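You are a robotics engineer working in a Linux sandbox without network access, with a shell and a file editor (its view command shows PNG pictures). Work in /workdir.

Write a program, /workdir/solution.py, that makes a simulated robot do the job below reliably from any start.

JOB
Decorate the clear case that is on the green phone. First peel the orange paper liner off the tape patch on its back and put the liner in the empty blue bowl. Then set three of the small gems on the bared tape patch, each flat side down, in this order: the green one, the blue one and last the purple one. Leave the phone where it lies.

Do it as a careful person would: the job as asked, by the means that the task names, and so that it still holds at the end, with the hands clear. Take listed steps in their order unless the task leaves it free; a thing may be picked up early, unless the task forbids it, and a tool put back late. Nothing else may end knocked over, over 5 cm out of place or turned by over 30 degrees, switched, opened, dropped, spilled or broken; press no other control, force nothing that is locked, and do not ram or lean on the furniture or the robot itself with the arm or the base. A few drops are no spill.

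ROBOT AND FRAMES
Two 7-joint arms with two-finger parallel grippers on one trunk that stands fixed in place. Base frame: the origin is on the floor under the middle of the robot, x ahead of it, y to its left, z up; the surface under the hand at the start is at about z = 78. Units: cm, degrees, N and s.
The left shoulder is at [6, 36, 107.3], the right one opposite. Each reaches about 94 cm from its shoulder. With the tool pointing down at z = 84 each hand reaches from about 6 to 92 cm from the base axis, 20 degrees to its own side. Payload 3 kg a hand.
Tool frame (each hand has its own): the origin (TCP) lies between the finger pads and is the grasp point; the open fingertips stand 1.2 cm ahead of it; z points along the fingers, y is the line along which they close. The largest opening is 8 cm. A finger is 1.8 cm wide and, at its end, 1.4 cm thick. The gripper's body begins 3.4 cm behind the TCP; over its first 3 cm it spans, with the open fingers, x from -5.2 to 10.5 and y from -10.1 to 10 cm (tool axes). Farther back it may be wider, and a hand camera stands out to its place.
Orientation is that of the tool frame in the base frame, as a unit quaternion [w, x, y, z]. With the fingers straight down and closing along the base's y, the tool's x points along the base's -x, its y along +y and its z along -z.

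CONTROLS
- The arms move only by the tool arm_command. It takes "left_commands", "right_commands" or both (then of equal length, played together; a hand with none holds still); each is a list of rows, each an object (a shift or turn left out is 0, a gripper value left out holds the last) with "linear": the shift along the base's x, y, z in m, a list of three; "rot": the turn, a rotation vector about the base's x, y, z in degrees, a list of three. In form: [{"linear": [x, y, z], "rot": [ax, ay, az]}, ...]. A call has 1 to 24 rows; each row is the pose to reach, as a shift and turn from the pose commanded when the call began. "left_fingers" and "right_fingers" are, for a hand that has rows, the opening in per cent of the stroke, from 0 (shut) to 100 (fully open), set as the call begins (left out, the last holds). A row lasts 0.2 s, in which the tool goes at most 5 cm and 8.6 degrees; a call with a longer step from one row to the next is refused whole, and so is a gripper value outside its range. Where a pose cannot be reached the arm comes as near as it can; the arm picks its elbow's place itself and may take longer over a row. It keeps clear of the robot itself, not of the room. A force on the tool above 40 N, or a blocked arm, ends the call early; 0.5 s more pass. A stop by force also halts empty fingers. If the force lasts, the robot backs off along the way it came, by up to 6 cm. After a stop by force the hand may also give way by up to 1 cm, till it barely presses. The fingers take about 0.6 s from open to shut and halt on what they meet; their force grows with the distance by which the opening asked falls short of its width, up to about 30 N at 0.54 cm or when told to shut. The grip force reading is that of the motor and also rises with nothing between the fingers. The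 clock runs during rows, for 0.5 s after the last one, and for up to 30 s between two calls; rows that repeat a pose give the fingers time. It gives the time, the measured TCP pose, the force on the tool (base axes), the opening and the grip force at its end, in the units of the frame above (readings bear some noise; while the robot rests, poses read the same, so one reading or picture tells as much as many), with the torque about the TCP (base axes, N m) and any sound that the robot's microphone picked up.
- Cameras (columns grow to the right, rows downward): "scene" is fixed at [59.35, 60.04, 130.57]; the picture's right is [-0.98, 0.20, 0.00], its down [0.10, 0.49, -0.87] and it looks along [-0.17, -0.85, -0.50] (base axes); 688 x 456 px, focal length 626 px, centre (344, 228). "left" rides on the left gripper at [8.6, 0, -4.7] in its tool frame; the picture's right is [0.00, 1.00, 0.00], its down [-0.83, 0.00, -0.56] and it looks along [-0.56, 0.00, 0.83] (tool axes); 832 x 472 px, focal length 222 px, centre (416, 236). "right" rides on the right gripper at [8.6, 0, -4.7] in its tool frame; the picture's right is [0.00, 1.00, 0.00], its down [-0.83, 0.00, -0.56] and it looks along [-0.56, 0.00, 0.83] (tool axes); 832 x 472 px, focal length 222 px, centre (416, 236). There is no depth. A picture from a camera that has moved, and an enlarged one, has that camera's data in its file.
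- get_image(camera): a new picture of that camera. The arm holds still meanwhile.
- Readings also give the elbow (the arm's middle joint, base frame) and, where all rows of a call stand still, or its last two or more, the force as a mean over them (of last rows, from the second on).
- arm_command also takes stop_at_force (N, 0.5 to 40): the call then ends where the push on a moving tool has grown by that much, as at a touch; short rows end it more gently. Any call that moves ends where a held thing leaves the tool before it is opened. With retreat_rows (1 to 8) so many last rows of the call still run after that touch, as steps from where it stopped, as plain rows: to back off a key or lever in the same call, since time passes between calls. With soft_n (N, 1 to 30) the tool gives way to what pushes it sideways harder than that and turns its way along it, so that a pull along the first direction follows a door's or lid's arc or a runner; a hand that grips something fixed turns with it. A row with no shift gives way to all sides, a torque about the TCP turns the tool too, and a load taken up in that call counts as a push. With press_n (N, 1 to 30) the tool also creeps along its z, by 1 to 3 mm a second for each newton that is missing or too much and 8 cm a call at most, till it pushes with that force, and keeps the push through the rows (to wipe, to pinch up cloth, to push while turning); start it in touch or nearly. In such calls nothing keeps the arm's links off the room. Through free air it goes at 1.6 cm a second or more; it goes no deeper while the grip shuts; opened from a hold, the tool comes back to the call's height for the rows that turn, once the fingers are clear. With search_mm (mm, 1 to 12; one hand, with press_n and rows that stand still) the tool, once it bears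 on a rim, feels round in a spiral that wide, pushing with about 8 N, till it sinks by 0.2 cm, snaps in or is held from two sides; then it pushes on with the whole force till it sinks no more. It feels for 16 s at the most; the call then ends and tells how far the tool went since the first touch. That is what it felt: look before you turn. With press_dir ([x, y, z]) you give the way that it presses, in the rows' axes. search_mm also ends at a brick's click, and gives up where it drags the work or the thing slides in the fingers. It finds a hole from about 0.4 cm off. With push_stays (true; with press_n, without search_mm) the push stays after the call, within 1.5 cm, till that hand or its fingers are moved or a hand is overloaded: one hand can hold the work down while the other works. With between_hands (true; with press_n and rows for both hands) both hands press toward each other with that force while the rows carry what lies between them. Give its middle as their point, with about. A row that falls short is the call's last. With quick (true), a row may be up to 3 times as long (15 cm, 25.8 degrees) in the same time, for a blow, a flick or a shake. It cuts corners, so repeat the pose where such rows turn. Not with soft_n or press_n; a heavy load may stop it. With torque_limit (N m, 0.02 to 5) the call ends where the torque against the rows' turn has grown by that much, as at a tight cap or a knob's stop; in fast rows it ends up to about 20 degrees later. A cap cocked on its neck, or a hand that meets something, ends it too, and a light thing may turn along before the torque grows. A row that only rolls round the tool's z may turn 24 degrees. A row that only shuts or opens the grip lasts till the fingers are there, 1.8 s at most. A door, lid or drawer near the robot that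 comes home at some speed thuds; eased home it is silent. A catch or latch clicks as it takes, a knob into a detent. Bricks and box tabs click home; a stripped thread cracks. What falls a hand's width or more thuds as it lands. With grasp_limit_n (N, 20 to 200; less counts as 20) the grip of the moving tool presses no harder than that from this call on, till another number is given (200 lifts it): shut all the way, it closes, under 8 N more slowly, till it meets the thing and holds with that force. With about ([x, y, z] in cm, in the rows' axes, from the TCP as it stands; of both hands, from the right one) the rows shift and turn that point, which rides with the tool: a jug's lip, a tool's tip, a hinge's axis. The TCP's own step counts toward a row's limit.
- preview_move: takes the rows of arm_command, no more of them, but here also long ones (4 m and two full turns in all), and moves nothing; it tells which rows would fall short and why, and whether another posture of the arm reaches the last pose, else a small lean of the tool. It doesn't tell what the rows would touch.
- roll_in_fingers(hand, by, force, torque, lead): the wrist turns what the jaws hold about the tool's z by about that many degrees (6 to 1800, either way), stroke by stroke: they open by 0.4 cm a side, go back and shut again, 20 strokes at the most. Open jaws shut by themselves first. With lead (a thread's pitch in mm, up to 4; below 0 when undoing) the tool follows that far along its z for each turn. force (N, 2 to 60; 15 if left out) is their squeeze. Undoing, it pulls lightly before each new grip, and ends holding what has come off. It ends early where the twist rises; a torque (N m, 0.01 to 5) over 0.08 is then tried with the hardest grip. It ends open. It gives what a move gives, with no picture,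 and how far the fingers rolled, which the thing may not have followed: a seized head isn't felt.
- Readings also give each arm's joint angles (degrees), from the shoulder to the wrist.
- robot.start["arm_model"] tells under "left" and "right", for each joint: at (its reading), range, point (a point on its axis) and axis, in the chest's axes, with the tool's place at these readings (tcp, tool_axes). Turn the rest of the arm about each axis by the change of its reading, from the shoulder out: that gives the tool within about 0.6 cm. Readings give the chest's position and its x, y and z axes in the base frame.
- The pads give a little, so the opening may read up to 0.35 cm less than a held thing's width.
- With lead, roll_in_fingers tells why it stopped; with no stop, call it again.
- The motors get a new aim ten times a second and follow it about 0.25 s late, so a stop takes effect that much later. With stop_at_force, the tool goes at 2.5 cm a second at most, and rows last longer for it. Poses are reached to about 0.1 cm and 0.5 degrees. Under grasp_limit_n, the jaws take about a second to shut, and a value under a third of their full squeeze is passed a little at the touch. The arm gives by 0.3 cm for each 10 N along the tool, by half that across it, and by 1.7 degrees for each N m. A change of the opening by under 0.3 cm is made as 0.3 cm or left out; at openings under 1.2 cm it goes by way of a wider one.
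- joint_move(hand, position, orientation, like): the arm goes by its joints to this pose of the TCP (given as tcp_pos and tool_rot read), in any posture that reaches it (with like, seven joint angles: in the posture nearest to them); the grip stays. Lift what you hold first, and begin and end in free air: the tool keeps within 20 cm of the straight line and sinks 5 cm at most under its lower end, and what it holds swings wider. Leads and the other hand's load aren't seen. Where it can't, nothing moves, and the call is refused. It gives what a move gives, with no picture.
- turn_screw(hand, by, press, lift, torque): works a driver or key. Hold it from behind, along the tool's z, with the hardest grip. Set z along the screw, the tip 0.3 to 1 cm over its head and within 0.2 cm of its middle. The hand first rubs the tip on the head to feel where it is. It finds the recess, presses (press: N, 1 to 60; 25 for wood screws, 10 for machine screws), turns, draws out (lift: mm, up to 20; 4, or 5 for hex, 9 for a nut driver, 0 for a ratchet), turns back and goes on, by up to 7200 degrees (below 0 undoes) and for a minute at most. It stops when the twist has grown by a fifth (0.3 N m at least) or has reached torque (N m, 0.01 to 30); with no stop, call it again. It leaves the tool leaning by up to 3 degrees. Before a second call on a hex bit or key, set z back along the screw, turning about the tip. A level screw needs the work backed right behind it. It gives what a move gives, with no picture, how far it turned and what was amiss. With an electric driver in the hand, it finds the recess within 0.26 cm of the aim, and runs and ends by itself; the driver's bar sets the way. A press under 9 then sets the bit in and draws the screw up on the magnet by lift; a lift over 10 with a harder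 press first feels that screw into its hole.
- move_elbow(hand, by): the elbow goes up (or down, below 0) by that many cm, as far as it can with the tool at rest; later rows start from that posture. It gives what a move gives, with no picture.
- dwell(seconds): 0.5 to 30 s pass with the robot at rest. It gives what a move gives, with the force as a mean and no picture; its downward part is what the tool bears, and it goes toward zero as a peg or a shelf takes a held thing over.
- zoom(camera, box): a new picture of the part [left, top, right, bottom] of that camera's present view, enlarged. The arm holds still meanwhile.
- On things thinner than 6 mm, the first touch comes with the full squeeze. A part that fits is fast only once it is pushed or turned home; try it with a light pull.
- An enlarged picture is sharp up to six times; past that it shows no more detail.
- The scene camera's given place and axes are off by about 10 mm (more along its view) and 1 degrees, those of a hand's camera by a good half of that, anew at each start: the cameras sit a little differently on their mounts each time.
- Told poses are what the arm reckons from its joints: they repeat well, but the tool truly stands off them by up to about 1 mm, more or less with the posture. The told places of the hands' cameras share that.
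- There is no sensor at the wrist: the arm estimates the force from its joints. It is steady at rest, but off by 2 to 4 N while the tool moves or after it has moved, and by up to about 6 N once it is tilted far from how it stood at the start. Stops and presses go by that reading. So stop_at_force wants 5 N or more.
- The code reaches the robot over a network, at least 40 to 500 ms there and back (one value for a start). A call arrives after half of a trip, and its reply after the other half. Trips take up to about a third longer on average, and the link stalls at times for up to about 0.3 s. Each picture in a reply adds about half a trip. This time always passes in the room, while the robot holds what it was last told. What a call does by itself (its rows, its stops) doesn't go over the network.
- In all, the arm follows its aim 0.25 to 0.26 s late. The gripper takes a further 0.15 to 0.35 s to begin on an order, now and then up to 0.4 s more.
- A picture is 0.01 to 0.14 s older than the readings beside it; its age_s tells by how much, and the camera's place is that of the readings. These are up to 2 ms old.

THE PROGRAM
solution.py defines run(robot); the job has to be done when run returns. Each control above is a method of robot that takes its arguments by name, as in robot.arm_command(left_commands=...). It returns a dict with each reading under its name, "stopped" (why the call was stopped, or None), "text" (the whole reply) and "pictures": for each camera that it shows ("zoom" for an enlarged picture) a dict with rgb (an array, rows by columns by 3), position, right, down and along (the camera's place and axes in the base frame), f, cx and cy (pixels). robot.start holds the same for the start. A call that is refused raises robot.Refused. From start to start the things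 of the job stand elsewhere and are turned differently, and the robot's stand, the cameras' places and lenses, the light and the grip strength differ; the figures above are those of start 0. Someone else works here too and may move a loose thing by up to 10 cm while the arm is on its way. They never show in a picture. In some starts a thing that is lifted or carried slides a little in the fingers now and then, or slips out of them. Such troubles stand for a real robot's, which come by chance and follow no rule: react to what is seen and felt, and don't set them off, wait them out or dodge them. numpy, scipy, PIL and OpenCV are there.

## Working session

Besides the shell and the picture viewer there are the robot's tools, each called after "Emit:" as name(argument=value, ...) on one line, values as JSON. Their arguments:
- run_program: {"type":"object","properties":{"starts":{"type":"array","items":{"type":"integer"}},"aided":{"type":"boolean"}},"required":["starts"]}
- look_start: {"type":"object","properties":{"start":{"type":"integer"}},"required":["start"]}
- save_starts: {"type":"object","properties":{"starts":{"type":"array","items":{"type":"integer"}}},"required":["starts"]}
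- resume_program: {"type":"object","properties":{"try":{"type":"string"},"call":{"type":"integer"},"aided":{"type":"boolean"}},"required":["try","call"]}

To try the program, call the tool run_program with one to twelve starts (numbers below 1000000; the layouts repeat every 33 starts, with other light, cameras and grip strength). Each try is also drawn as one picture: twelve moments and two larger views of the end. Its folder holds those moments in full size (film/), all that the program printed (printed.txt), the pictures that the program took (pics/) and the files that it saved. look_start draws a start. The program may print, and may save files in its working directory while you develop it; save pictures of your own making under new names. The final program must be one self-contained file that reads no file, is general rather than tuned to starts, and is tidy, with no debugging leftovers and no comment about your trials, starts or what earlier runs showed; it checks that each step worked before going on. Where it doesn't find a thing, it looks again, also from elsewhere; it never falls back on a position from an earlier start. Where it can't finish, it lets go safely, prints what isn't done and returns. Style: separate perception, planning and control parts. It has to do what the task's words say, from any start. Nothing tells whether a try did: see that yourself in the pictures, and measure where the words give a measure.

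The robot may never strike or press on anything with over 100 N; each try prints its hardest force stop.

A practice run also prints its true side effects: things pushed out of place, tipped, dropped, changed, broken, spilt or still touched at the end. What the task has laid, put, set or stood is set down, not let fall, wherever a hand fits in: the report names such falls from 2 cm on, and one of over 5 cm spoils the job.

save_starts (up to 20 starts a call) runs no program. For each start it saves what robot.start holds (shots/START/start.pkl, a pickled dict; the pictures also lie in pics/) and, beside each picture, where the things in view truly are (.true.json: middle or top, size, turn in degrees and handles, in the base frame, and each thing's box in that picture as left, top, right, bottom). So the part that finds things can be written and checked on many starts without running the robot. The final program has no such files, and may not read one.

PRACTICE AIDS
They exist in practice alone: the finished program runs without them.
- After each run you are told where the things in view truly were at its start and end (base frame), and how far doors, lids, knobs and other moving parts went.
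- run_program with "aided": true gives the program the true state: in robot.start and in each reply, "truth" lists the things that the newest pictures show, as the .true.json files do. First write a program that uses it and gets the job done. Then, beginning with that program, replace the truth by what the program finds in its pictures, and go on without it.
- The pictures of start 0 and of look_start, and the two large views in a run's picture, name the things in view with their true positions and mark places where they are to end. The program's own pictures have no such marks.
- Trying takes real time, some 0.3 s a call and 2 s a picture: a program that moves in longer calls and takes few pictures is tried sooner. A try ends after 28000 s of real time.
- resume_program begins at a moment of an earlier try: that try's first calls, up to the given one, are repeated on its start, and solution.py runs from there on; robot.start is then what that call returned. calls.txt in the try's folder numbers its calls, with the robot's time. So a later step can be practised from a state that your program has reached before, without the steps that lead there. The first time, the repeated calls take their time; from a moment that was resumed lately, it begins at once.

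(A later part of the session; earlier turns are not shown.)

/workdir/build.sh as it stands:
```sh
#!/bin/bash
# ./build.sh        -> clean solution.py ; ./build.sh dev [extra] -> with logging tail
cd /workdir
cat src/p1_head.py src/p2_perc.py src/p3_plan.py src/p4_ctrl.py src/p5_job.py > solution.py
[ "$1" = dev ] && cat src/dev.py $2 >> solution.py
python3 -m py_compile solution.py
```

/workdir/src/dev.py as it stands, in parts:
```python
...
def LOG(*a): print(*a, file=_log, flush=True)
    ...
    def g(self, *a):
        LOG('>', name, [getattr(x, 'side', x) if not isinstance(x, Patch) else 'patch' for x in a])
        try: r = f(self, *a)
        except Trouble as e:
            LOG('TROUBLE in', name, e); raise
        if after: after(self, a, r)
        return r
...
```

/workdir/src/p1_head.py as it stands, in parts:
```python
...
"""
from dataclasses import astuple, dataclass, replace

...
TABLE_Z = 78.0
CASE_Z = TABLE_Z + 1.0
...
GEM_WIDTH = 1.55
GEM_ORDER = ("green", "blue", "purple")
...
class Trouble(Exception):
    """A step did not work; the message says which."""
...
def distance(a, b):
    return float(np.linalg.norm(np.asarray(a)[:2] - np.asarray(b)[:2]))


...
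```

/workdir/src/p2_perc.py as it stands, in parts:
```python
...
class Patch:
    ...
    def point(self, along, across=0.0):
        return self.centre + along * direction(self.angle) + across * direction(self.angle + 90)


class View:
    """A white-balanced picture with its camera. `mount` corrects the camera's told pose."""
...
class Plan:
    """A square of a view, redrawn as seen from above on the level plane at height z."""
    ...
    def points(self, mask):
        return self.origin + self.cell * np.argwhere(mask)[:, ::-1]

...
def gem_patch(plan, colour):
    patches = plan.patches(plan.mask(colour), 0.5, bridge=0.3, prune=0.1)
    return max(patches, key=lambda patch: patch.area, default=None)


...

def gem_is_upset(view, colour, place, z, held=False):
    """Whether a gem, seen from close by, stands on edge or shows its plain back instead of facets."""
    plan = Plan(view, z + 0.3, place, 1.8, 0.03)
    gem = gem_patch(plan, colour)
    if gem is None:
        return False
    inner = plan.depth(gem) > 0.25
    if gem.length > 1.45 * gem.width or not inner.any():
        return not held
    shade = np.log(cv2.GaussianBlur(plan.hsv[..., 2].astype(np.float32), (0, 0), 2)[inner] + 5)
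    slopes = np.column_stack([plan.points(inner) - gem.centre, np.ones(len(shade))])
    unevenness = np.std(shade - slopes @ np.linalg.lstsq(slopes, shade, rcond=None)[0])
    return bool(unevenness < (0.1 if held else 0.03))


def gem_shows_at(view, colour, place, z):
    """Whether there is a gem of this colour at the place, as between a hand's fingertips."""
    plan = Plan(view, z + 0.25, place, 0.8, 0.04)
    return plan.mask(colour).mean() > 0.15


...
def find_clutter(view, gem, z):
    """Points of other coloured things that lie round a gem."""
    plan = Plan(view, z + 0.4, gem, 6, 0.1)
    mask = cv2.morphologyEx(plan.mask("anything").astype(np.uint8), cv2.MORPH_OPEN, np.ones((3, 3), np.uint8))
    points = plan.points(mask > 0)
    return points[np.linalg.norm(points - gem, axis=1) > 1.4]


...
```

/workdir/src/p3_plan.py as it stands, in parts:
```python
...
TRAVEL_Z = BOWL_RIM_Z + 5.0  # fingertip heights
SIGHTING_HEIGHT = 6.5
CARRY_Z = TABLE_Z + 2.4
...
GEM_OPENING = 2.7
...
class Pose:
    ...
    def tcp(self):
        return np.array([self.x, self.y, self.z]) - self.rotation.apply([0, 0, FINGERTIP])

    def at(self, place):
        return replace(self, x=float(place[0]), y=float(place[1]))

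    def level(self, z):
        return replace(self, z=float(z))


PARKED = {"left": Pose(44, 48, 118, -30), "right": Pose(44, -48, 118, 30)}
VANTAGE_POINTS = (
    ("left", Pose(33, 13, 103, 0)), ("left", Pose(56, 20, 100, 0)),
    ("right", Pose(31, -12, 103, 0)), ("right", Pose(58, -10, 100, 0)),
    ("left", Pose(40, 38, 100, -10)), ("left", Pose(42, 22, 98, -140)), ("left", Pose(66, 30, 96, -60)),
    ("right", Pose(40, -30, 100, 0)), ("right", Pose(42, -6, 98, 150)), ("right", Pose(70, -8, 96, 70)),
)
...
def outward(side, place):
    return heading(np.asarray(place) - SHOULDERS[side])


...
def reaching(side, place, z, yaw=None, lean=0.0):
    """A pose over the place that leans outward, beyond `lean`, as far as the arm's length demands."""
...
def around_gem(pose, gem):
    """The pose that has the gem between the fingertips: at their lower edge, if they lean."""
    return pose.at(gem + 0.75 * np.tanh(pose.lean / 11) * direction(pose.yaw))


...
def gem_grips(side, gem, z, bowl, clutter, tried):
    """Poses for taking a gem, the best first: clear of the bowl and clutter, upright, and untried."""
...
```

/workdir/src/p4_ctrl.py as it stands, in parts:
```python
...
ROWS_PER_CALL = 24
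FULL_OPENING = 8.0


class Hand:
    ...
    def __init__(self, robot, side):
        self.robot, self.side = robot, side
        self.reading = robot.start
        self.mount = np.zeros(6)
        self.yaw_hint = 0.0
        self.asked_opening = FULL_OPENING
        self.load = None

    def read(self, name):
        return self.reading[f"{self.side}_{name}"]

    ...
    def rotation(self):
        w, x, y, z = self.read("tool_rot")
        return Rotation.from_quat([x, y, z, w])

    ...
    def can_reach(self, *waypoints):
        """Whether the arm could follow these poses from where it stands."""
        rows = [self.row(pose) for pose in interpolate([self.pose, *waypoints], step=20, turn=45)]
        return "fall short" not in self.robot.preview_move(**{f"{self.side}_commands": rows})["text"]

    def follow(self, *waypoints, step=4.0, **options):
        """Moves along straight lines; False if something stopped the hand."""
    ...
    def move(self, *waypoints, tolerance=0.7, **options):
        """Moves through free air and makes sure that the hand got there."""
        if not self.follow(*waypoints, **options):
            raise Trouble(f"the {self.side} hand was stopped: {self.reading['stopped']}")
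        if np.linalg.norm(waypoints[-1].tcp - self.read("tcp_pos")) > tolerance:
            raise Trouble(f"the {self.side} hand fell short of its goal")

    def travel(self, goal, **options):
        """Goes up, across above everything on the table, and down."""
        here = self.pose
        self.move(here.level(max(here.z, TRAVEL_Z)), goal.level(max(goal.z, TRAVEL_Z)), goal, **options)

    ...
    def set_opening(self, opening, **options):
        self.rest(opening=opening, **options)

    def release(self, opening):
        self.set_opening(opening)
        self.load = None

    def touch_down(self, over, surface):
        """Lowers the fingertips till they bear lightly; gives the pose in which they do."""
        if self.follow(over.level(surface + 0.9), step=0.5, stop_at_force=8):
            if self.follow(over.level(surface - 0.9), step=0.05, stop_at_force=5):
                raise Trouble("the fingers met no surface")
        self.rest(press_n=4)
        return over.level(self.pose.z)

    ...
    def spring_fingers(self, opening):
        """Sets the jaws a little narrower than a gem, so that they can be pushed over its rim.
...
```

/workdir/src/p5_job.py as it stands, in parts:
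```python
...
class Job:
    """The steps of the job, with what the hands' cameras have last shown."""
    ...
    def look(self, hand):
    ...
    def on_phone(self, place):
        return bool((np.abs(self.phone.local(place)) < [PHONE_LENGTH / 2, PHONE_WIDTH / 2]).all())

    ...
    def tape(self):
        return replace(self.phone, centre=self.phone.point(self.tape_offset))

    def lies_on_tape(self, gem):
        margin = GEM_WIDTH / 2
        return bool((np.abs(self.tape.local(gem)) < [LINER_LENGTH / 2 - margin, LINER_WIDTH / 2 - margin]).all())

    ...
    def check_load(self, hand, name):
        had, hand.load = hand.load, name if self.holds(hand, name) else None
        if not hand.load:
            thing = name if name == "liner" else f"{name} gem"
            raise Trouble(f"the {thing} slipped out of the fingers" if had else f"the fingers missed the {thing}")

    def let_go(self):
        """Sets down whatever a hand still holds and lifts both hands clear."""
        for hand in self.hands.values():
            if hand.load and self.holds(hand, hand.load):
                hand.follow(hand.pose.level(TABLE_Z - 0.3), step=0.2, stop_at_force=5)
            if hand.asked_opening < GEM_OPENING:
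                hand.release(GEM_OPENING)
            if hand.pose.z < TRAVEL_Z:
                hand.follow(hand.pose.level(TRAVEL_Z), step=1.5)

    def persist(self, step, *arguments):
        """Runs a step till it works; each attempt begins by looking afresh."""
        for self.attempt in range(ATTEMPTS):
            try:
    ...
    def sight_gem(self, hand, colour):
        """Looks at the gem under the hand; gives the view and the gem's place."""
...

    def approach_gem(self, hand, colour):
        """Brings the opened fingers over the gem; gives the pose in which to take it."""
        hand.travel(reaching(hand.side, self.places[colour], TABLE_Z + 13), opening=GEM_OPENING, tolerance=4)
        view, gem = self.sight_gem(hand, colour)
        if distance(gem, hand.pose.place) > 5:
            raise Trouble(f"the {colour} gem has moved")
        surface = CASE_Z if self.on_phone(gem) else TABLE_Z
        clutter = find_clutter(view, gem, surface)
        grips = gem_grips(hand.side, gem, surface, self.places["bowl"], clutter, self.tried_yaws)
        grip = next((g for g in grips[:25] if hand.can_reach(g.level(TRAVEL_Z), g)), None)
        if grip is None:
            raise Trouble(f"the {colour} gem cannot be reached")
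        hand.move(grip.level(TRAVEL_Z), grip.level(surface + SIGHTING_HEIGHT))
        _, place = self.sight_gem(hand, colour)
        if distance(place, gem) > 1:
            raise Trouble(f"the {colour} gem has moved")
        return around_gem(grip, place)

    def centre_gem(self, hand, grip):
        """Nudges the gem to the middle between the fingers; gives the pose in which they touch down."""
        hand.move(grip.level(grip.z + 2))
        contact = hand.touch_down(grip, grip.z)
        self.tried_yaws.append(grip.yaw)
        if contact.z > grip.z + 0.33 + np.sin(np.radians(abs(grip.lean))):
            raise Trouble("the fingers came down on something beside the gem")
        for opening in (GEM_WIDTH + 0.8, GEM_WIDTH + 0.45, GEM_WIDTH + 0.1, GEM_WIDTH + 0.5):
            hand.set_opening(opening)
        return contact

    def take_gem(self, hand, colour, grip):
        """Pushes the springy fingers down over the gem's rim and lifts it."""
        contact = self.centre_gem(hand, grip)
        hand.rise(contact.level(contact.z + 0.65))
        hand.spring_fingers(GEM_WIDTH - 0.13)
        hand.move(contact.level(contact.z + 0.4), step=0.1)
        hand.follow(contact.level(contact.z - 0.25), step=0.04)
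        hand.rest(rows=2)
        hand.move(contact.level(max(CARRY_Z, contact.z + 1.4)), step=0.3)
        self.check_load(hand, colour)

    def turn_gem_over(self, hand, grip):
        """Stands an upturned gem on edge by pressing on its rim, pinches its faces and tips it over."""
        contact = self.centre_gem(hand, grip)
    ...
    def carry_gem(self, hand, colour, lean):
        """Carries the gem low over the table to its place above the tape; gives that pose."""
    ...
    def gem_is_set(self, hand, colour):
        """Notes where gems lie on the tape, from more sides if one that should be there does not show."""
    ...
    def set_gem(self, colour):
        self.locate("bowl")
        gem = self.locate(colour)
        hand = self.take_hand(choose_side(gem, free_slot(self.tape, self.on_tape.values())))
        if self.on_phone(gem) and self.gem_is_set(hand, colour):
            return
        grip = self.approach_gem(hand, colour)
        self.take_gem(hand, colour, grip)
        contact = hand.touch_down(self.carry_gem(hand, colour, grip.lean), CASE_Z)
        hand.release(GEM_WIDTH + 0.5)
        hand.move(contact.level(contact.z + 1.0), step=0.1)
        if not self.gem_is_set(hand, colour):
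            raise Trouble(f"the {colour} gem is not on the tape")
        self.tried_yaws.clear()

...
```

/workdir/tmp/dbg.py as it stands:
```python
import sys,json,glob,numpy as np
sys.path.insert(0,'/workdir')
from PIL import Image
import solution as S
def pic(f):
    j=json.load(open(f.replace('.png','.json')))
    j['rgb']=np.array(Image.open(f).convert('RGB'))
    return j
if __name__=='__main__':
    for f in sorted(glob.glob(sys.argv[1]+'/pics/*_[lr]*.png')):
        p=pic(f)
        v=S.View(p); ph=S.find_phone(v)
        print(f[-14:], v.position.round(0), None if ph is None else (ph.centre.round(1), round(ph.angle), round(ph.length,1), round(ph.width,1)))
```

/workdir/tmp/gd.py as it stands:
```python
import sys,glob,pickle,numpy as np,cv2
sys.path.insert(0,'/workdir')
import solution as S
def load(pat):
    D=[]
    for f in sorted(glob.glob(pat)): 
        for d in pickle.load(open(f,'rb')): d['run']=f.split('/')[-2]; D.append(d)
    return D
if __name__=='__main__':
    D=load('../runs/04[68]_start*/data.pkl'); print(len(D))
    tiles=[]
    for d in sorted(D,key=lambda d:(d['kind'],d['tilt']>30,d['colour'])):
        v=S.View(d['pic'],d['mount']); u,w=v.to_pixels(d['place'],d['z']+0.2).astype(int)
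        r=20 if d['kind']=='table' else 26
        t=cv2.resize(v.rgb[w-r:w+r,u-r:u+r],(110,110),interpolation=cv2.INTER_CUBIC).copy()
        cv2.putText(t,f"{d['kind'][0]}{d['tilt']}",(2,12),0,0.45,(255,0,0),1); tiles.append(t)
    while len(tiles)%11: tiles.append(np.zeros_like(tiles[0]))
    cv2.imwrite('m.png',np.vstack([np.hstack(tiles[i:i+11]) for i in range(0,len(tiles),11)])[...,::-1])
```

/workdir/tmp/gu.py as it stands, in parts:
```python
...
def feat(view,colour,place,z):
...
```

View /workdir/tmp/m.png

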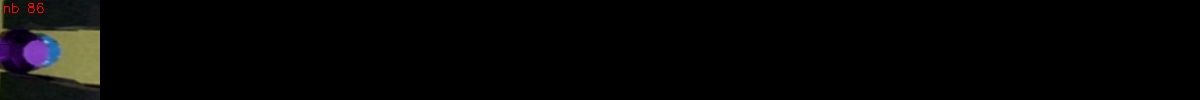

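```bash
cd /workdir && python3 - <<'E'
s=open('src/p2_perc.py').read()
old=s[s.index("def gem_is_upset("):s.index("def gem_shows_at(")]
new='''def gem_is_upset(view, colour, place, z, held=False):
    """Whether a gem, seen from close by, shows its plain back instead of facets, or stands on edge."""
    plan = Plan(view, z + 0.3, place, 1.8, 0.03)
    gem = gem_patch(plan, colour)
    if gem is None:
        return False
    depth = plan.depth(gem)
    inner = depth > depth.max() / 3
    shade = np.log(cv2.GaussianBlur(plan.hsv[..., 2].astype(np.float32), (0, 0), 2)[inner] + 5)
    slopes = np.column_stack([plan.points(inner) - gem.centre, np.ones(len(shade))])
    unevenness = np.std(shade - slopes @ np.linalg.lstsq(slopes, shade, rcond=None)[0])
    plain = gem.area > 1.3 and unevenness < (0.1 if held else 0.03)
    return bool(plain or (not held and gem.length > 1.45 * gem.width))


'''
s=s.replace(old,new); open('src/p2_perc.py','w').write(s)
E
./build.sh; cd tmp; cat > gu3.py <<'E'
from gu import *
def one(run):
    out=[]
    try: M=[np.array(m.split(),float) for m in re.findall(r'MOUNT \d \[(.*?)\]',open(run+'/log.txt').read())]
    except FileNotFoundError: M=[]
    for f in sorted(glob.glob(run+'/pics/*_[lr]*.png')):
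        p=pic(f)
        if p['position'][2]>88.5: continue
        v=S.View(p,M[0 if 'left' in f else -1] if len(M)>1 else np.zeros(6))
        ax=v.told_axes; tx=-0.83*ax[1]-0.56*ax[2]; tz=-0.56*ax[1]+0.83*ax[2]; tip=v.told_position-8.6*tx+5.95*tz
        if tip[2]>81.2: continue
        L=[(S.gem_patch(S.Plan(v,tip[2]+.3,tip[:2],1.8,.03),c),c) for c in S.GEM_ORDER]; L=[(S.distance(g.centre,tip),g.area,c) for g,c in L if g]
        if L and min(L)[0]<0.8: c=min(L)[2]; out.append((round(feat(v,c,tip[:2],tip[2])[0],2),round(min(L)[1],1),c,S.gem_is_upset(v,c,tip[:2],tip[2],True),f[8:]))
    return out
if __name__=='__main__':
    runs=[r for n in ('026','028','030','032','033','040') for r in glob.glob(f'../runs/{n}_start*')]
    R=sorted(x for o in Pool(8).map(one,runs) for x in o); print(len(R)); [print(x) for x in R[:8]]
E
python3 gu3.py; ls ../runs/040_start25/pics | wc -l; grep -c get_image ../runs/040_start25/calls.txt
```

```text
91
(0.05, 0.6, 'blue', False, '040_start25/pics/207_left.png')
(0.05, 1.9, 'purple', True, '033_start19/pics/217_left.png')
(0.05, 2.0, 'purple', True, '033_start19/pics/212_left.png')
(0.05, 2.0, 'purple', True, '033_start19/pics/213_left.png')
(0.07, 0.6, 'blue', False, '028_start6/pics/311_left.png')
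(0.08, 0.6, 'blue', False, '032_start9/pics/209_left.png')
(0.08, 0.6, 'blue', False, '040_start30/pics/207_left.png')
(0.1, 0.5, 'blue', False, '040_start31/pics/211_left.png')
82
38
```

```bash
cd /workdir && python3 - <<'E'
s=open('src/p5_job.py').read()
old=s[s.index("    def approach_gem(self"):s.index("    def take_gem(self")]
new='''    def approach_gem(self, hand, colour):
        """Brings the opened fingers over the gem; gives the pose for taking it, and if it is upset."""
        expected = self.places[colour]
        yaw = outward(hand.side, expected) + (0, 30, -30)[self.attempt % 3]
        hand.travel(reaching(hand.side, expected, TABLE_Z + 13, yaw), opening=GEM_OPENING, tolerance=4)
        view, gem = self.sight_gem(hand, colour)
        if distance(gem, hand.pose.place) > 5:
            raise Trouble(f"the {colour} gem has moved")
        surface = CASE_Z if self.on_phone(gem) else TABLE_Z
        clutter = find_clutter(view, gem, surface)
        grips = gem_grips(hand.side, gem, surface, self.places["bowl"], clutter, self.tried_yaws)
        grip = next((g for g in grips[:25] if hand.can_reach(g.level(TRAVEL_Z), g)), None)
        if grip is None:
            raise Trouble(f"the {colour} gem cannot be reached")
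        self.tried_yaws.append(grip.yaw)
        hand.move(grip.level(TRAVEL_Z), grip.level(surface + SIGHTING_HEIGHT))
        view, place = self.sight_gem(hand, colour)
        if distance(place, gem) > 1:
            raise Trouble(f"the {colour} gem has moved")
        return around_gem(grip, place), gem_is_upset(view, colour, place, surface)

    def centre_gem(self, hand, grip):
        """Nudges the gem to the middle between the fingers; gives the pose in which they touch down.

        What the fingers meet early is an obstacle, unless it is there from every side: then the gem lies on it.
        """
        hand.move(grip.level(grip.z + 2))
        contact = hand.touch_down(grip, grip.z)
        if contact.z > grip.z + 0.33 + np.sin(np.radians(abs(grip.lean))) and len(self.tried_yaws) < 3:
            raise Trouble("the fingers came down on something beside the gem")
        for opening in (GEM_WIDTH + 0.8, GEM_WIDTH + 0.45, GEM_WIDTH + 0.1, GEM_WIDTH + 0.5):
            hand.set_opening(opening)
        return contact

'''
s=s.replace(old,new)
s=s.replace('''        hand.move(contact.level(max(CARRY_Z, contact.z + 1.4)), step=0.3)
        self.check_load(hand, colour)
''','''        hand.move(contact.level(max(CARRY_Z, contact.z + 1.4)), step=0.3)
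        self.check_load(hand, colour)
        if gem_is_upset(hand.look(), colour, hand.pose.place, hand.pose.z, held=True):
            raise Trouble(f"the {colour} gem has turned over in the fingers")
''')
s=s.replace('''        if self.on_phone(gem) and self.gem_is_set(hand, colour):
            return
        grip = self.approach_gem(hand, colour)
        self.take_gem(hand, colour, grip)
        contact = hand.touch_down(self.carry_gem(hand, colour, grip.lean), CASE_Z)
        hand.release(GEM_WIDTH + 0.5)
        hand.move(contact.level(contact.z + 1.0), step=0.1)
        if not self.gem_is_set(hand, colour):
''','''        grip, upset = self.approach_gem(hand, colour)
        if upset:
            self.turn_gem_over(hand, grip)
            raise Trouble(f"the {colour} gem was not lying flat side down")
        if not self.lies_on_tape(self.places[colour]):
            self.take_gem(hand, colour, grip)
            contact = hand.touch_down(self.carry_gem(hand, colour, grip.lean), CASE_Z)
            hand.release(GEM_WIDTH + 0.5)
            hand.move(contact.level(contact.z + 1.0), step=0.1)
        if not self.gem_is_set(hand, colour):
''')
s=s.replace('''                hand.follow(hand.pose.level(TRAVEL_Z), step=1.5)

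''','''                hand.follow(hand.pose.level(TRAVEL_Z), step=1.5)
            if hand.hindered:
                hand.reset_posture()

''')
open('src/p5_job.py','w').write(s)

s=open('src/p4_ctrl.py').read()
s=s.replace('''FULL_OPENING = 8.0
''','''FULL_OPENING = 8.0
EASY_POSTURE = [0, 0, 0, 115, 0, 60, 0]  # joint angles, with the elbow up
''')
s=s.replace('''        self.load = None

    def read(''','''        self.load = None
        self.hindered = False

    def read(''')
s=s.replace('''        if not self.follow(*waypoints, **options):
            raise Trouble(f"the {self.side} hand was stopped: {self.reading['stopped']}")
        if np.linalg.norm(waypoints[-1].tcp - self.read("tcp_pos")) > tolerance:
            raise Trouble(f"the {self.side} hand fell short of its goal")
''','''        self.hindered = (not self.follow(*waypoints, **options)
                         or np.linalg.norm(waypoints[-1].tcp - self.read("tcp_pos")) > tolerance)
        if self.hindered:
            raise Trouble(f"the {self.side} hand did not reach its goal ({self.reading['stopped'] or 'fell short'})")

    def reset_posture(self):
        """Takes the arm by its joints to its parking place, in case it has wound itself up."""
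        parked = PARKED[self.side]
        self.follow(self.pose.level(max(self.pose.z, TRAVEL_Z + 12)))
        if self.pose.z > TRAVEL_Z + 5:
            x, y, z, w = parked.rotation.as_quat()
            with suppress(self.robot.Refused):
                self.reading = self.robot.joint_move(
                    hand=self.side, position=parked.tcp.tolist(), orientation=[w, x, y, z], like=EASY_POSTURE)
                self.yaw_hint, self.hindered = parked.yaw, False
''')
open('src/p4_ctrl.py','w').write(s)
s=open('src/p1_head.py').read()
s=s.replace("from dataclasses","from contextlib import suppress\nfrom dataclasses")
open('src/p1_head.py','w').write(s)
E
cat > tmp/e_reset.py <<'E'


def run(robot):
    job = Job(robot); h = job.hands['right']
    J = lambda: print(h.pose, h.read('joint angles'), h.reading['stopped'])
    J(); h.hindered = True; job.let_go(); J()
    for side, pose in VANTAGE_POINTS[2:4]: h.travel(pose); J()
E
./build.sh dev tmp/e_reset.py; tail -2 runs/046_start1/calls.txt; tail -2 runs/046_start6/calls.txt
```

```text
225 397.7 s arm_command
226 399.8 s arm_command
105 194.9 s arm_command
106 196.2 s arm_command
```

Emit:
resume_program(try="runs/046_start1", call=222, aided=true)

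```text
start 1: the program ran to its end; ended at 404 s after 4 calls; force stops 2, the hardest at 68 N; side effects: gem tipped; gem tipped; gem on the floor; gem was dropped, not set down; pressed on wallx+ with the arm or base; picture: runs/049_start1/film.png
truly, at the start (base frame, cm): orange tape liner middle [63.6, 9.9, 79.0], its own corners [[58.2, 12.1, 79.0], [58.5, 7.0, 79.0], [69.0, 7.8, 79.0], [68.6, 12.9, 79.0]], 100% lying open; soaking bowl middle [37.6, -10.4, 81.0], turned -60.0 degrees; flat-back gem middle [73.8, -0.1, 78.2], turned -170.0 degrees; taped case back top [63.7, 10.0, 79.0], turned -86.0 degrees; flat-back gem middle [36.6, 27.0, 78.2], turned -145.0 degrees; flat-back gem middle [30.3, 18.0, 78.2], turned -92.0 degrees; denim phone case middle [67.0, -23.5, 78.9], turned -89.0 degrees; yellow backdrop board middle [66.5, -28.5, 78.2], turned -91.0 degrees; denim pocket middle [62.2, -36.2, 78.6], its own corners [[58.0, -32.6, 78.5], [57.3, -38.6, 78.5], [62.2, -39.8, 78.8], [63.1, -32.6, 78.7]], 77% lying open; spoon middle [55.5, 46.0, 78.9], turned -82.0 degrees; brass jeans button middle [72.0, -36.5, 78.6], turned -90.0 degrees; water bead pouch middle [64.7, 21.4, 78.6]; white phone case middle [87.5, -28.5, 78.5], turned -3.0 degrees; flat-back gem middle [88.5, -12.3, 78.6], turned -90.0 degrees; flat-back gem middle [87.1, -8.2, 78.6], turned -39.0 degrees; bead bowl middle [69.0, 46.0, 80.8], turned -90.0 degrees
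truly, at the end (base frame, cm): 
truly, parts that move: loaded glue stick slides from 0 (shut) to 46 (open) mm: 0 at the start, 0 to 0 on the way, 0 at the end; glue gun switch slides from 0 (shut) to 8 (open) mm: -0 at the start, -0 to -0 on the way, -0 at the end; rubber roll turns from 0 (shut) to 360 (open) degrees: 0 at the start, 0 to 0 on the way, 0 at the end
Pose(x=np.float64(40.68893864744295), y=np.float64(-27.10006316277684), z=np.float64(112.10007246876596), yaw=39.62373902525437, lean=np.float64(0.021419390279810168), roll=np.float64(0.616592560416219)) [-81.5, 79.1, 129.8, 138.1, -52.4, 106.6, 26.3] stopped in row 3 (right hand): the arm was blocked (forearm on something outside); the commanded pose is now the measured one
Pose(x=np.float64(44.028226093291984), y=np.float64(-47.99305992652173), z=np.float64(118.03000500396814), yaw=29.796274987222084, lean=np.float64(-0.14025684033209773), roll=np.float64(0.08131016501019063)) [18.7, -33.9, -28.0, 129.1, -15.5, 81.9, -32.6] None
Pose(x=np.float64(30.959989760245755), y=np.float64(-11.99498012047711), z=np.float64(102.99004999880002), yaw=0.22826883015342095, lean=np.float64(0.4588184945252661), roll=np.float64(-0.22826883015342095)) [28.7, -36.2, 14.9, 156.4, 10.1, 58.9, 35.4] None
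Pose(x=np.float64(58.02999521010059), y=np.float64(-10.0449898952122), z=np.float64(99.95004999895002), yaw=-0.11550963663487424, lean=np.float64(-0.45813231405308774), roll=np.float64(0.2296446178427971)) [17.7, 9.5, 9.2, 115.4, -1.7, 55.8, 27.8] None
```

```bash
cd /workdir
cat > tmp/e_inj.py <<'E'


def run(robot):
    rng = np.random.default_rng(int(abs(robot.start['left_tcp_pos'][0]) * 100) + SEED)
    job = Job(robot); done = set()
    def slip(h, what):
        o = h.asked_opening; h.set_opening(o + 1.5); h.set_opening(o)
        if o: h.spring_fingers(1.42)
        print('INJECT', what, np.round(astuple(h.pose)[:3], 1)); LOG('INJECT', what); done.add(what.split()[0])
    vb = Job.view_bowl
    def view_bowl(self, h):
        if h.load == 'liner' and 'liner' not in done:
            f = rng.choice([0, 0.3, 0.6]); p = h.pose
            h.move(p.at(p.place + f * (self.places['bowl'] - p.place))); slip(h, f'liner {f}')
        return vb(self, h)
    Job.view_bowl = view_bowl
    cg = Job.carry_gem
    def carry_gem(self, h, colour, lean):
        if colour not in done:
            p = h.pose; mode = dict(zip(GEM_ORDER, modes))[colour]
            if mode == 'mid':
                h.move(p.at(p.place + rng.uniform(0.3, 0.8) * (self.tape.point(-3) - p.place))); slip(h, colour + ' mid')
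            elif mode == 'edge':
                h.travel(reaching(h.side, self.tape.point(rng.uniform(-3, 3), rng.choice([-1, 1]) * rng.uniform(2, 3)), CARRY_Z, self.tape.angle)); slip(h, colour + ' edge')
            elif mode == 'flip':
                spot = min((np.array([x, y]) for x in (42, 48) for y in ((20, 26) if h.side == 'left' else (-4, -9))), key=lambda p: -distance(p, job.places['bowl']))
                up = reaching(h.side, spot, 89.5); h.travel(up); h.move(replace(up, lean=40, z=87.5)); slip(h, colour + ' flip'); h.move(up)
                h.load = None; raise Trouble('injected')
        return cg(self, h, colour, lean)
    modes = rng.permutation(MODES)
    Job.carry_gem = carry_gem
    job.run()
SEED, MODES = 0, ['mid', 'edge', 'flip']
E
./build.sh dev tmp/e_inj.py
```

```text
(no output)
```

Emit:
run_program(starts=[7,10,14,17,21], aided=true)

```text
start 7: the program ran to its end; ended at 934 s after 477 calls; force stops 0; side effects: none; picture: runs/050_start7/film.png
truly, at the start (base frame, cm): orange tape liner middle [68.6, -0.1, 79.0], its own corners [[63.1, 2.1, 79.0], [63.5, -3.0, 79.0], [74.0, -2.2, 79.0], [73.6, 2.9, 79.0]], 100% lying open; soaking bowl middle [41.2, -35.7, 81.0], turned -134.0 degrees; flat-back gem middle [67.0, -10.3, 78.2], turned 91.0 degrees; taped case back top [68.7, 0.0, 79.0], turned -86.0 degrees; flat-back gem middle [50.5, 23.2, 78.2], turned 89.0 degrees; flat-back gem middle [32.7, 0.5, 78.2], turned 62.0 degrees; water bead pouch middle [69.7, 11.4, 78.6]; denim phone case middle [72.0, -33.5, 78.9], turned -89.0 degrees; spoon middle [60.5, 36.0, 78.9], turned -82.0 degrees; bead bowl middle [74.0, 36.0, 80.8], turned -90.0 degrees; yellow backdrop board middle [71.5, -38.5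, 78.2], turned -91.0 degrees; clear phone case middle [69.9, 0.1, 78.5], turned -86.0 degrees; phone middle [69.9, 0.1, 78.5], turned -86.0 degrees; denim pocket middle [67.2, -46.1, 78.6], its own corners [[63.0, -42.6, 78.5], [62.3, -48.6, 78.5], [67.2, -49.8, 78.8], [68.1, -42.6, 78.7]], 77% lying open; charging pad middle [93.0, 23.5, 78.4], turned -90.0 degrees; brass jeans button middle [77.0, -46.5, 78.6], turned -90.0 degrees
truly, at the end (base frame, cm): orange tape liner middle [41.0, -35.7, 80.4], its own corners [[37.0, -34.6, 82.2], [36.1, -35.7, 80.4], [45.3, -38.7, 80.4], [46.2, -33.8, 80.7]], 62% lying open; soaking bowl middle [41.2, -35.7, 81.0], turned -134.0 degrees; flat-back gem middle [65.8, -0.9, 79.3], turned -156.0 degrees; taped case back top [68.8, -0.5, 79.0], turned -83.0 degrees; flat-back gem middle [68.8, -0.5, 79.3], turned 136.0 degrees; loaded glue stick middle [69.8, -66.4, 90.7], slid to 0.0 (shut 0.0, open 4.6); glue gun plug middle [60.0, -79.2, 93.4], turned 180.0 degrees
truly, parts that move: rubber roll turns from 0 (shut) to 360 (open) degrees: 0 at the start, 0 to 0 on the way, 0 at the end; phone power key slides from 0 (shut) to 0 (open) mm: -0 at the start, -0 to -0 on the way, -0 at the end; loaded glue stick slides from 0 (shut) to 46 (open) mm: 0 at the start, 0 to 0 on the way, 0 at the end; glue gun switch slides from 0 (shut) to 8 (open) mm: -0 at the start, -0 to -0 on the way, -0 at the end; phone volume down key slides from 0 (shut) to 0 (open) mm: -0 at the start, -0 to -0 on the way, -0 at the end; phone volume up key slides from 0 (shut) to 0 (open) mm: -0 at the start, -0 to -0 on the way, -0 at the end; power key cover slides from 0 (shut) to 1 (open) mm: -0 at the start, -0 to -0 on the way, -0 at the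 end
INJECT liner 0.3 [ 63.9 -11.   92.3]
Trying again: the liner slipped out of the fingers.
INJECT green flip [48.  -4.  87.5]
Trying again: injected.
Trying again: the green gem has moved.
INJECT blue mid [55.5 15.4 80.2]
Trying again: the blue gem slipped out of the fingers.
Trying again: the blue gem has moved.
Trying again: the purple gem has moved.
INJECT purple edge [67.  -1.9 80.4]
Trying again: the purple gem slipped out of the fingers.
Trying again: the purple gem has moved.
Trying again: the fingers missed the purple gem.
Trying again: the fingers missed the purple gem.
Trying again: the fingers missed the purple gem.
Trying again: the fingers missed the purple gem.
Trying again: the fingers missed the purple gem.
Trying again: the fingers missed the purple gem.
Gave up: the fingers missed the purple gem.
Not done: set the purple gem on the tape.

start 10: the program crashed; ended at 205 s after 106 calls; force stops 0; side effects: none; picture: runs/050_start10/film.png
truly, at the start (base frame, cm): orange tape liner middle [68.6, 4.9, 79.0], its own corners [[63.2, 7.1, 79.0], [63.5, 2.0, 79.0], [74.0, 2.8, 79.0], [73.6, 7.9, 79.0]], 100% lying open; soaking bowl middle [40.0, -7.0, 81.0], turned -3.0 degrees; flat-back gem middle [79.9, -7.7, 78.2], turned 61.0 degrees; taped case back top [68.7, 5.0, 79.0], turned -86.0 degrees; flat-back gem middle [59.5, 25.4, 78.2], turned 160.0 degrees; flat-back gem middle [36.3, 9.7, 78.2], turned -42.0 degrees; spoon middle [60.5, 41.0, 78.9], turned -82.0 degrees; denim phone case middle [72.0, -28.5, 78.9], turned -89.0 degrees; yellow backdrop board middle [71.5, -33.5, 78.2], turned -91.0 degrees; denim pocket middle [67.2, -41.2, 78.6], its own corners [[63.0, -37.6, 78.5], [62.3, -43.6, 78.5],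 [67.2, -44.8, 78.8], [68.1, -37.6, 78.7]], 77% lying open; bead bowl middle [74.0, 41.0, 80.8], turned -90.0 degrees; water bead pouch middle [69.7, 16.4, 78.6]; brass jeans button middle [77.0, -41.5, 78.6], turned -90.0 degrees; clear phone case middle [69.9, 5.1, 78.5], turned -86.0 degrees; phone middle [69.9, 5.1, 78.5], turned -86.0 degrees; loaded glue stick middle [69.8, -61.4, 90.7], slid to 0.0 (shut 0.0, open 4.6)
truly, at the end (base frame, cm): orange tape liner middle [78.5, 6.8, 79.4], its own corners [[73.6, 8.4, 80.3], [74.8, 7.6, 79.0], [83.6, 5.1, 78.0], [82.8, 9.0, 80.5]], 55% lying open; soaking bowl middle [40.0, -7.0, 81.0], turned -3.0 degrees; flat-back gem middle [79.9, -7.7, 78.2], turned 61.0 degrees; taped case back top [68.5, 4.9, 79.0], turned -85.0 degrees; flat-back gem middle [59.5, 25.4, 78.2], turned 160.0 degrees; flat-back gem middle [36.3, 9.7, 78.2], turned -42.0 degrees; clear phone case middle [69.7, 5.0, 78.5], turned -85.0 degrees; phone middle [69.7, 5.0, 78.5], turned -85.0 degrees; denim phone case middle [72.0, -28.5, 78.9], turned -89.0 degrees; rubber roll middle [90.5, -3.5, 79.3], turned to 0.0 degrees (shut 0.0, open 360.0); flat-back gem middle [92.1, -13.2, 78.6], turned -39.0 degrees; rubber hand roller middle [90.1, 2.9, 78.8], turned -86.0 degrees; water bead pouch middle [69.7, 16.4, 78.6]; gem dish middle [93.5, -15.0, 78.7], turned -90.0 degrees; flat-back gem middle [93.5, -17.3, 78.6], turned -90.0 degrees; yellow backdrop board middle [71.5, -33.5, 78.2], turned -91.0 degrees
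truly, parts that move: loaded glue stick slides from 0 (shut) to 46 (open) mm: 0 at the start, 0 to 0 on the way, 0 at the end; rubber roll turns from 0 (shut) to 360 (open) degrees: 0 at the start, 0 to 0 on the way, 0 at the end; phone power key slides from 0 (shut) to 0 (open) mm: -0 at the start, -0 to -0 on the way, -0 at the end; phone volume down key slides from 0 (shut) to 0 (open) mm: -0 at the start, -0 to -0 on the way, -0 at the end
INJECT liner 0.0 [73.5  6.2 92.2]
Trying again: the liner slipped out of the fingers.
Trying again: the phone was not found.
Traceback (most recent call last):
  File "solution.py", line 1203, in run
    job.run()
    ~~~~~~~^^
  File "solution.py", line 1106, in run
    self.persist(step, *arguments)
    ~~~~~~~~~~~~^^^^^^^^^^^^^^^^^^
  File "solution.py", line 827, in persist
    return step(*arguments)
  File "solution.py", line 1152, in g
    try: r = f(self, *a)
             ~^^^^^^^^^^
  File "solution.py", line 955, in remove_liner
    hand = self.take_hand(choose_side(self.tape.point(-3), self.tape.point(3), bowl))
                                      ^^^^^^^^^
  File "solution.py", line 783, in tape
    return replace(self.phone, centre=self.phone.point(self.tape_offset))
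                                      ^^^^^^^^^^^^^^^^
AttributeError: 'NoneType' object has no attribute 'point'

start 14: the program crashed; ended at 186 s after 108 calls; force stops 0; side effects: none; picture: runs/050_start14/film.png
truly, at the start (base frame, cm): orange tape liner middle [58.6, 4.9, 79.0], its own corners [[53.1, 7.1, 79.0], [53.5, 2.0, 79.0], [64.0, 2.8, 79.0], [63.6, 7.9, 79.0]], 100% lying open; soaking bowl middle [38.9, 11.2, 81.0], turned -68.0 degrees; flat-back gem middle [62.4, -10.2, 78.2], turned 16.0 degrees; taped case back top [58.7, 5.0, 79.0], turned -86.0 degrees; flat-back gem middle [24.5, 19.8, 78.2], turned -154.0 degrees; flat-back gem middle [42.0, 0.0, 78.2], turned -71.0 degrees; bead bowl middle [64.0, 41.0, 80.8], turned -90.0 degrees; spoon middle [50.5, 41.0, 78.9], turned -82.0 degrees; water bead pouch middle [59.7, 16.4, 78.6]; denim phone case middle [62.0, -28.5, 78.9], turned -89.0 degrees; dry beads jar lid middle [81.0, 44.0, 83.0], turned -90.0 degrees; dry beads jar middle [81.0, 44.0, 80.6], turned -90.0 degrees; charging pad middle [83.0, 28.5, 78.4], turned -90.0 degrees; yellow backdrop board middle [61.5, -33.5, 78.2], turned -91.0 degrees; clear phone case middle [59.9, 5.1, 78.5], turned -86.0 degrees; phone middle [59.9, 5.1, 78.5], turned -86.0 degrees
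truly, at the end (base frame, cm): orange tape liner middle [52.9, 7.9, 79.5], its own corners [[50.7, 5.6, 79.6], [50.4, 4.3, 78.1], [58.0, 9.0, 80.5], [55.3, 12.6, 78.1]], 77% lying open; soaking bowl middle [38.9, 11.2, 81.0], turned -68.0 degrees; flat-back gem middle [62.4, -10.2, 78.2], turned 16.0 degrees; taped case back top [58.6, 4.8, 79.0], turned -85.0 degrees; flat-back gem middle [42.0, 0.0, 78.2], turned -71.0 degrees; rubber roll middle [80.5, -3.5, 79.3], turned to 0.0 degrees (shut 0.0, open 360.0); flat-back gem middle [82.1, -13.1, 78.6], turned -39.0 degrees; gem dish middle [83.5, -15.0, 78.7], turned -90.0 degrees; rubber hand roller middle [80.1, 2.9, 78.8], turned -86.0 degrees; clear phone case middle [59.8, 4.9, 78.5], turned -85.0 degrees; phone middle [59.8, 4.9, 78.5], turned -85.0 degrees; flat-back gem middle [83.5, -17.3, 78.6], turned -90.0 degrees; denim phone case middle [62.0, -28.5, 78.9], turned -89.0 degrees; double-sided tape roll middle [92.5, 3.0, 80.5], turned -90.0 degrees; water bead pouch middle [59.7, 16.4, 78.6]; yellow backdrop board middle [61.5, -33.5, 78.2], turned -91.0 degrees
truly, parts that move: loaded glue stick slides from 0 (shut) to 46 (open) mm: 0 at the start, 0 to 0 on the way, 0 at the end; glue gun switch slides from 0 (shut) to 8 (open) mm: -0 at the start, -0 to -0 on the way, -0 at the end; rubber roll turns from 0 (shut) to 360 (open) degrees: 0 at the start, 0 to 0 on the way, 0 at the end; phone power key slides from 0 (shut) to 0 (open) mm: -0 at the start, -0 to -0 on the way, -0 at the end; glue gun trigger slides from 0 (shut) to 11 (open) mm: -0 at the start, -0 to -0 on the way, -0 at the end; phone volume down key slides from 0 (shut) to 0 (open) mm: -0 at the start, -0 to -0 on the way, -0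 at the end; kitchen scale tare button slides from 0 (shut) to 2 (open) mm: -0 at the start, -0 to -0 on the way, -0 at the end
INJECT liner 0.6 [48.7  8.1 92.3]
Trying again: the liner slipped out of the fingers.
Trying again: the phone was not found.
Traceback (most recent call last):
  File "solution.py", line 1203, in run
    job.run()
    ~~~~~~~^^
  File "solution.py", line 1106, in run
    self.persist(step, *arguments)
    ~~~~~~~~~~~~^^^^^^^^^^^^^^^^^^
  File "solution.py", line 827, in persist
    return step(*arguments)
  File "solution.py", line 1152, in g
    try: r = f(self, *a)
             ~^^^^^^^^^^
  File "solution.py", line 955, in remove_liner
    hand = self.take_hand(choose_side(self.tape.point(-3), self.tape.point(3), bowl))
                                      ^^^^^^^^^
  File "solution.py", line 783, in tape
    return replace(self.phone, centre=self.phone.point(self.tape_offset))
                                      ^^^^^^^^^^^^^^^^
AttributeError: 'NoneType' object has no attribute 'point'

start 17: the program ran to its end; ended at 756 s after 437 calls; force stops 0; side effects: none; picture: runs/050_start17/film.png
truly, at the start (base frame, cm): orange tape liner middle [68.6, 9.9, 79.0], its own corners [[63.2, 12.1, 79.0], [63.5, 7.0, 79.0], [74.0, 7.8, 79.0], [73.6, 12.9, 79.0]], 100% lying open; soaking bowl middle [38.9, 14.8, 81.0], turned 119.0 degrees; flat-back gem middle [79.7, -3.1, 78.2], turned -8.0 degrees; taped case back top [68.7, 10.0, 79.0], turned -86.0 degrees; flat-back gem middle [45.7, 41.0, 78.2], turned 172.0 degrees; flat-back gem middle [52.9, 1.7, 78.2], turned 157.0 degrees; spoon middle [60.5, 46.0, 78.9], turned -82.0 degrees; bead bowl middle [74.0, 46.0, 80.8], turned -90.0 degrees; clear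 phone case middle [69.9, 10.1, 78.5], turned -86.0 degrees; phone middle [69.9, 10.1, 78.5], turned -86.0 degrees; water bead pouch middle [69.7, 21.4, 78.6]; denim phone case middle [72.0, -23.5, 78.9], turned -89.0 degrees; yellow backdrop board middle [71.5, -28.5, 78.2], turned -91.0 degrees; denim pocket middle [67.2, -36.2, 78.6], its own corners [[63.0, -32.6, 78.5], [62.3, -38.6, 78.5], [67.2, -39.8, 78.8], [68.1, -32.6, 78.7]], 77% lying open; kitchen scale tare button middle [71.4, 73.5, 79.9], slid to -0.0 (shut 0.0, open 0.2); dry beads jar lid middle [91.0, 49.0, 83.0], turned -90.0 degrees
truly, at the end (base frame, cm): orange tape liner middle [56.8, 8.8, 78.8], its own corners [[54.9, 8.9, 78.6], [52.3, 9.6, 79.5], [60.4, 5.0, 78.6], [62.0, 9.7, 79.1]], 64% lying open; soaking bowl middle [38.9, 14.8, 81.0], turned 119.0 degrees; flat-back gem middle [79.7, -3.1, 78.2], turned -8.0 degrees; taped case back top [68.5, 10.3, 79.0], turned -88.0 degrees; flat-back gem middle [45.7, 41.0, 78.2], turned 172.0 degrees; flat-back gem middle [52.9, 1.7, 78.2], turned 157.0 degrees; left filming lamp switch middle [42.8, -70.9, 110.3], turned to 7.0 degrees (shut -7.0, open 7.0); glue gun plug middle [60.0, -69.2, 93.4], turned 180.0 degrees; loaded glue stick middle [69.8, -56.4, 90.7], slid to 0.0 (shut 0.0, open 4.6); spoon middle [60.5, 46.0, 78.9], turned -82.0 degrees
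truly, parts that move: kitchen scale tare button slides from 0 (shut) to 2 (open) mm: -0 at the start, -0 to -0 on the way, -0 at the end; loaded glue stick slides from 0 (shut) to 46 (open) mm: 0 at the start, 0 to 0 on the way, 0 at the end; glue gun switch slides from 0 (shut) to 8 (open) mm: -0 at the start, -0 to -0 on the way, -0 at the end; rubber roll turns from 0 (shut) to 360 (open) degrees: 0 at the start, 0 to 0 on the way, 0 at the end; phone power key slides from 0 (shut) to 0 (open) mm: -0 at the start, -0 to -0 on the way, -0 at the end; left filming lamp switch turns from -7 (shut) to 7 (open) degrees: 7 at the start, 7 to 7 on the way, 7 at the end
INJECT liner 0.6 [52.7 12.8 92.3]
Trying again: the liner slipped out of the fingers.
Trying again: the phone was not seen from above.
Trying again: the phone was not seen from above.
Trying again: the phone was not seen from above.
Trying again: the phone was not seen from above.
Trying again: the phone was not seen from above.
Trying again: the phone was not seen from above.
Trying again: the phone was not seen from above.
Trying again: the phone was not seen from above.
Gave up: the phone was not seen from above.
Not done: put the liner in the bowl; set the green gem on the tape; set the blue gem on the tape; set the purple gem on the tape.

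start 21: the program crashed; ended at 624 s after 284 calls; force stops 0; side effects: none; picture: runs/050_start21/film.png
truly, at the start (base frame, cm): orange tape liner middle [68.6, -0.1, 79.0], its own corners [[63.1, 2.1, 79.0], [63.5, -3.0, 79.0], [74.0, -2.2, 79.0], [73.6, 2.9, 79.0]], 100% lying open; soaking bowl middle [40.1, 0.9, 81.0], turned 96.0 degrees; flat-back gem middle [55.1, -7.3, 78.2], turned 114.0 degrees; taped case back top [68.7, 0.0, 79.0], turned -86.0 degrees; flat-back gem middle [43.3, 23.3, 78.2], turned -68.0 degrees; flat-back gem middle [36.6, 13.5, 78.2], turned 115.0 degrees; spoon middle [60.5, 36.0, 78.9], turned -82.0 degrees; bead bowl middle [74.0, 36.0, 80.8], turned -90.0 degrees; clear phone case middle [69.9, 0.1, 78.5], turned -86.0 degrees; phone middle [69.9, 0.1, 78.5], turned -86.0 degrees; denim phone case middle [72.0, -33.5, 78.9], turned -89.0 degrees; water bead pouch middle [69.7, 11.4, 78.6]; yellow backdrop board middle [71.5, -38.5, 78.2], turned -91.0 degrees; dry beads jar lid middle [91.0, 39.0, 83.0], turned -90.0 degrees; rubber roll middle [90.5, -8.5, 79.3], turned to 0.0 degrees (shut 0.0, open 360.0); denim pocket middle [67.2, -46.1, 78.6], its own corners [[63.0, -42.6, 78.5], [62.3, -48.6, 78.5], [67.2, -49.8, 78.8], [68.1, -42.6, 78.7]], 77% lying open
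truly, at the end (base frame, cm): orange tape liner middle [78.5, 1.8, 79.1], its own corners [[75.1, -0.9, 79.3], [75.1, -1.1, 80.4], [83.6, 2.9, 78.0], [80.3, 6.8, 78.5]], 64% lying open; soaking bowl middle [40.1, 0.9, 81.0], turned 96.0 degrees; flat-back gem middle [55.1, -7.3, 78.2], turned 114.0 degrees; taped case back top [68.1, 0.2, 79.0], turned -87.0 degrees; flat-back gem middle [43.3, 23.3, 78.2], turned -68.0 degrees; flat-back gem middle [36.6, 13.5, 78.2], turned 115.0 degrees; clear phone case middle [69.3, 0.2, 78.5], turned -87.0 degrees; phone middle [69.3, 0.2, 78.5], turned -87.0 degrees; water bead pouch middle [69.7, 11.4, 78.6]; rubber roll middle [90.5, -8.5, 79.3], turned to 0.0 degrees (shut 0.0, open 360.0); rubber hand roller middle [90.1, -2.1, 78.8], turned -86.0 degrees; flat-back gem middle [92.1, -18.1, 78.6], turned -39.0 degrees; denim phone case middle [72.0, -33.5, 78.9], turned -89.0 degrees; gem dish middle [93.5, -20.0, 78.7], turned -90.0 degrees; flat-back gem middle [93.5, -22.3, 78.6], turned -90.0 degrees; yellow backdrop board middle [71.5, -38.5, 78.2], turned -91.0 degrees
truly, parts that move: rubber roll turns from 0 (shut) to 360 (open) degrees: 0 at the start, 0 to 0 on the way, 0 at the end; loaded glue stick slides from 0 (shut) to 46 (open) mm: 0 at the start, 0 to 0 on the way, 0 at the end; phone power key slides from 0 (shut) to 0 (open) mm: -0 at the start, -0 to -0 on the way, -0 at the end; power key cover slides from 0 (shut) to 1 (open) mm: -0 at the start, -0 to -0 on the way, -0 at the end
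INJECT liner 0.0 [73.6 -0.6 92.3]
Trying again: the liner slipped out of the fingers.
Trying again: the phone was not seen from above.
Trying again: the phone was not seen from above.
Trying again: the phone was not seen from above.
Trying again: the phone was not seen from above.
Trying again: the phone was not found.
Traceback (most recent call last):
  File "solution.py", line 1203, in run
    job.run()
    ~~~~~~~^^
  File "solution.py", line 1106, in run
    self.persist(step, *arguments)
    ~~~~~~~~~~~~^^^^^^^^^^^^^^^^^^
  File "solution.py", line 827, in persist
    return step(*arguments)
  File "solution.py", line 1152, in g
    try: r = f(self, *a)
             ~^^^^^^^^^^
  File "solution.py", line 955, in remove_liner
    hand = self.take_hand(choose_side(self.tape.point(-3), self.tape.point(3), bowl))
                                      ^^^^^^^^^
  File "solution.py", line 783, in tape
    return replace(self.phone, centre=self.phone.point(self.tape_offset))
                                      ^^^^^^^^^^^^^^^^
AttributeError: 'NoneType' object has no attribute 'point'
```

```bash
cd /workdir; cd tmp; python3 - <<'E'
import glob,json,cv2,numpy as np
tiles=[]
for s in (7,10,14,17,21):
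    L=[f for f in sorted(glob.glob(f'../runs/050_start{s}/pics/*_[lr]*.png')) if 96<json.load(open(f.replace('.png','.json')))['position'][2]<99]
    f=L[-1]; print(f); tiles.append(cv2.resize(cv2.imread(f)[110:350,256:576],(400,300)))
L=sorted(glob.glob('../runs/050_start7/pics/*_[lr]*.png')); tiles.append(cv2.resize(cv2.imread(L[-2])[110:350,256:576],(400,300)))
cv2.imwrite('m.png',np.vstack([np.hstack(tiles[:3]),np.hstack(tiles[3:])]))
E
grep -A200 "INJECT purple" ../runs/050_start7/log.txt | grep -E "^(GEM|SHOWS|TROUBLE in set)|press_n" | cut -c1-120 | head -14
```

```text
../runs/050_start7/pics/506_right.png
../runs/050_start10/pics/106_left.png
../runs/050_start14/pics/103_right.png
../runs/050_start17/pics/486_left.png
../runs/050_start21/pics/304_right.png
SHOWS False 0.0 [[65.4, 0.0, 79.3], [68.4, 0.2, 79.3], [67.0, -1.9, 79.3]]
TROUBLE in set_gem the purple gem slipped out of the fingers
GEM purple [67.03 -1.65] err fwd/side 0.11 0.23 tilt 0
TROUBLE in set_gem the purple gem has moved
GEM purple [66.95 -1.88] err fwd/side -0.04 0.04 tilt 0
GEM purple [66.9  -1.87] err fwd/side -0.1 -0.01 tilt 0
  618.8 r n4  {'press_n': 4} -> 66.91,-1.88,79.49 y-21 l0.0 gap 2.72 gf 0.0 F [-0.5, -1.9, 4.4]  
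SHOWS False 0.0 [[65.3, -0.2, 79.3], [68.4, 0.1, 79.3], [66.9, -2.1, 79.3]]
TROUBLE in set_gem the fingers missed the purple gem
GEM purple [66.95 -2.05] err fwd/side 0.07 -0.02 tilt 0
GEM purple [66.92 -2.06] err fwd/side 0.05 -0.01 tilt 0
  667.2 r n4  {'press_n': 4} -> 66.95,-2.08,78.99 y79 l-0.0 gap 2.7 gf 0.1 F [-1.2, -2.1, 3.8]  
SHOWS False 0.01 [[65.4, -0.1, 79.3], [68.4, 0.1, 79.3], [66.9, -2.1, 79.3]]
TROUBLE in set_gem the fingers missed the purple gem
```

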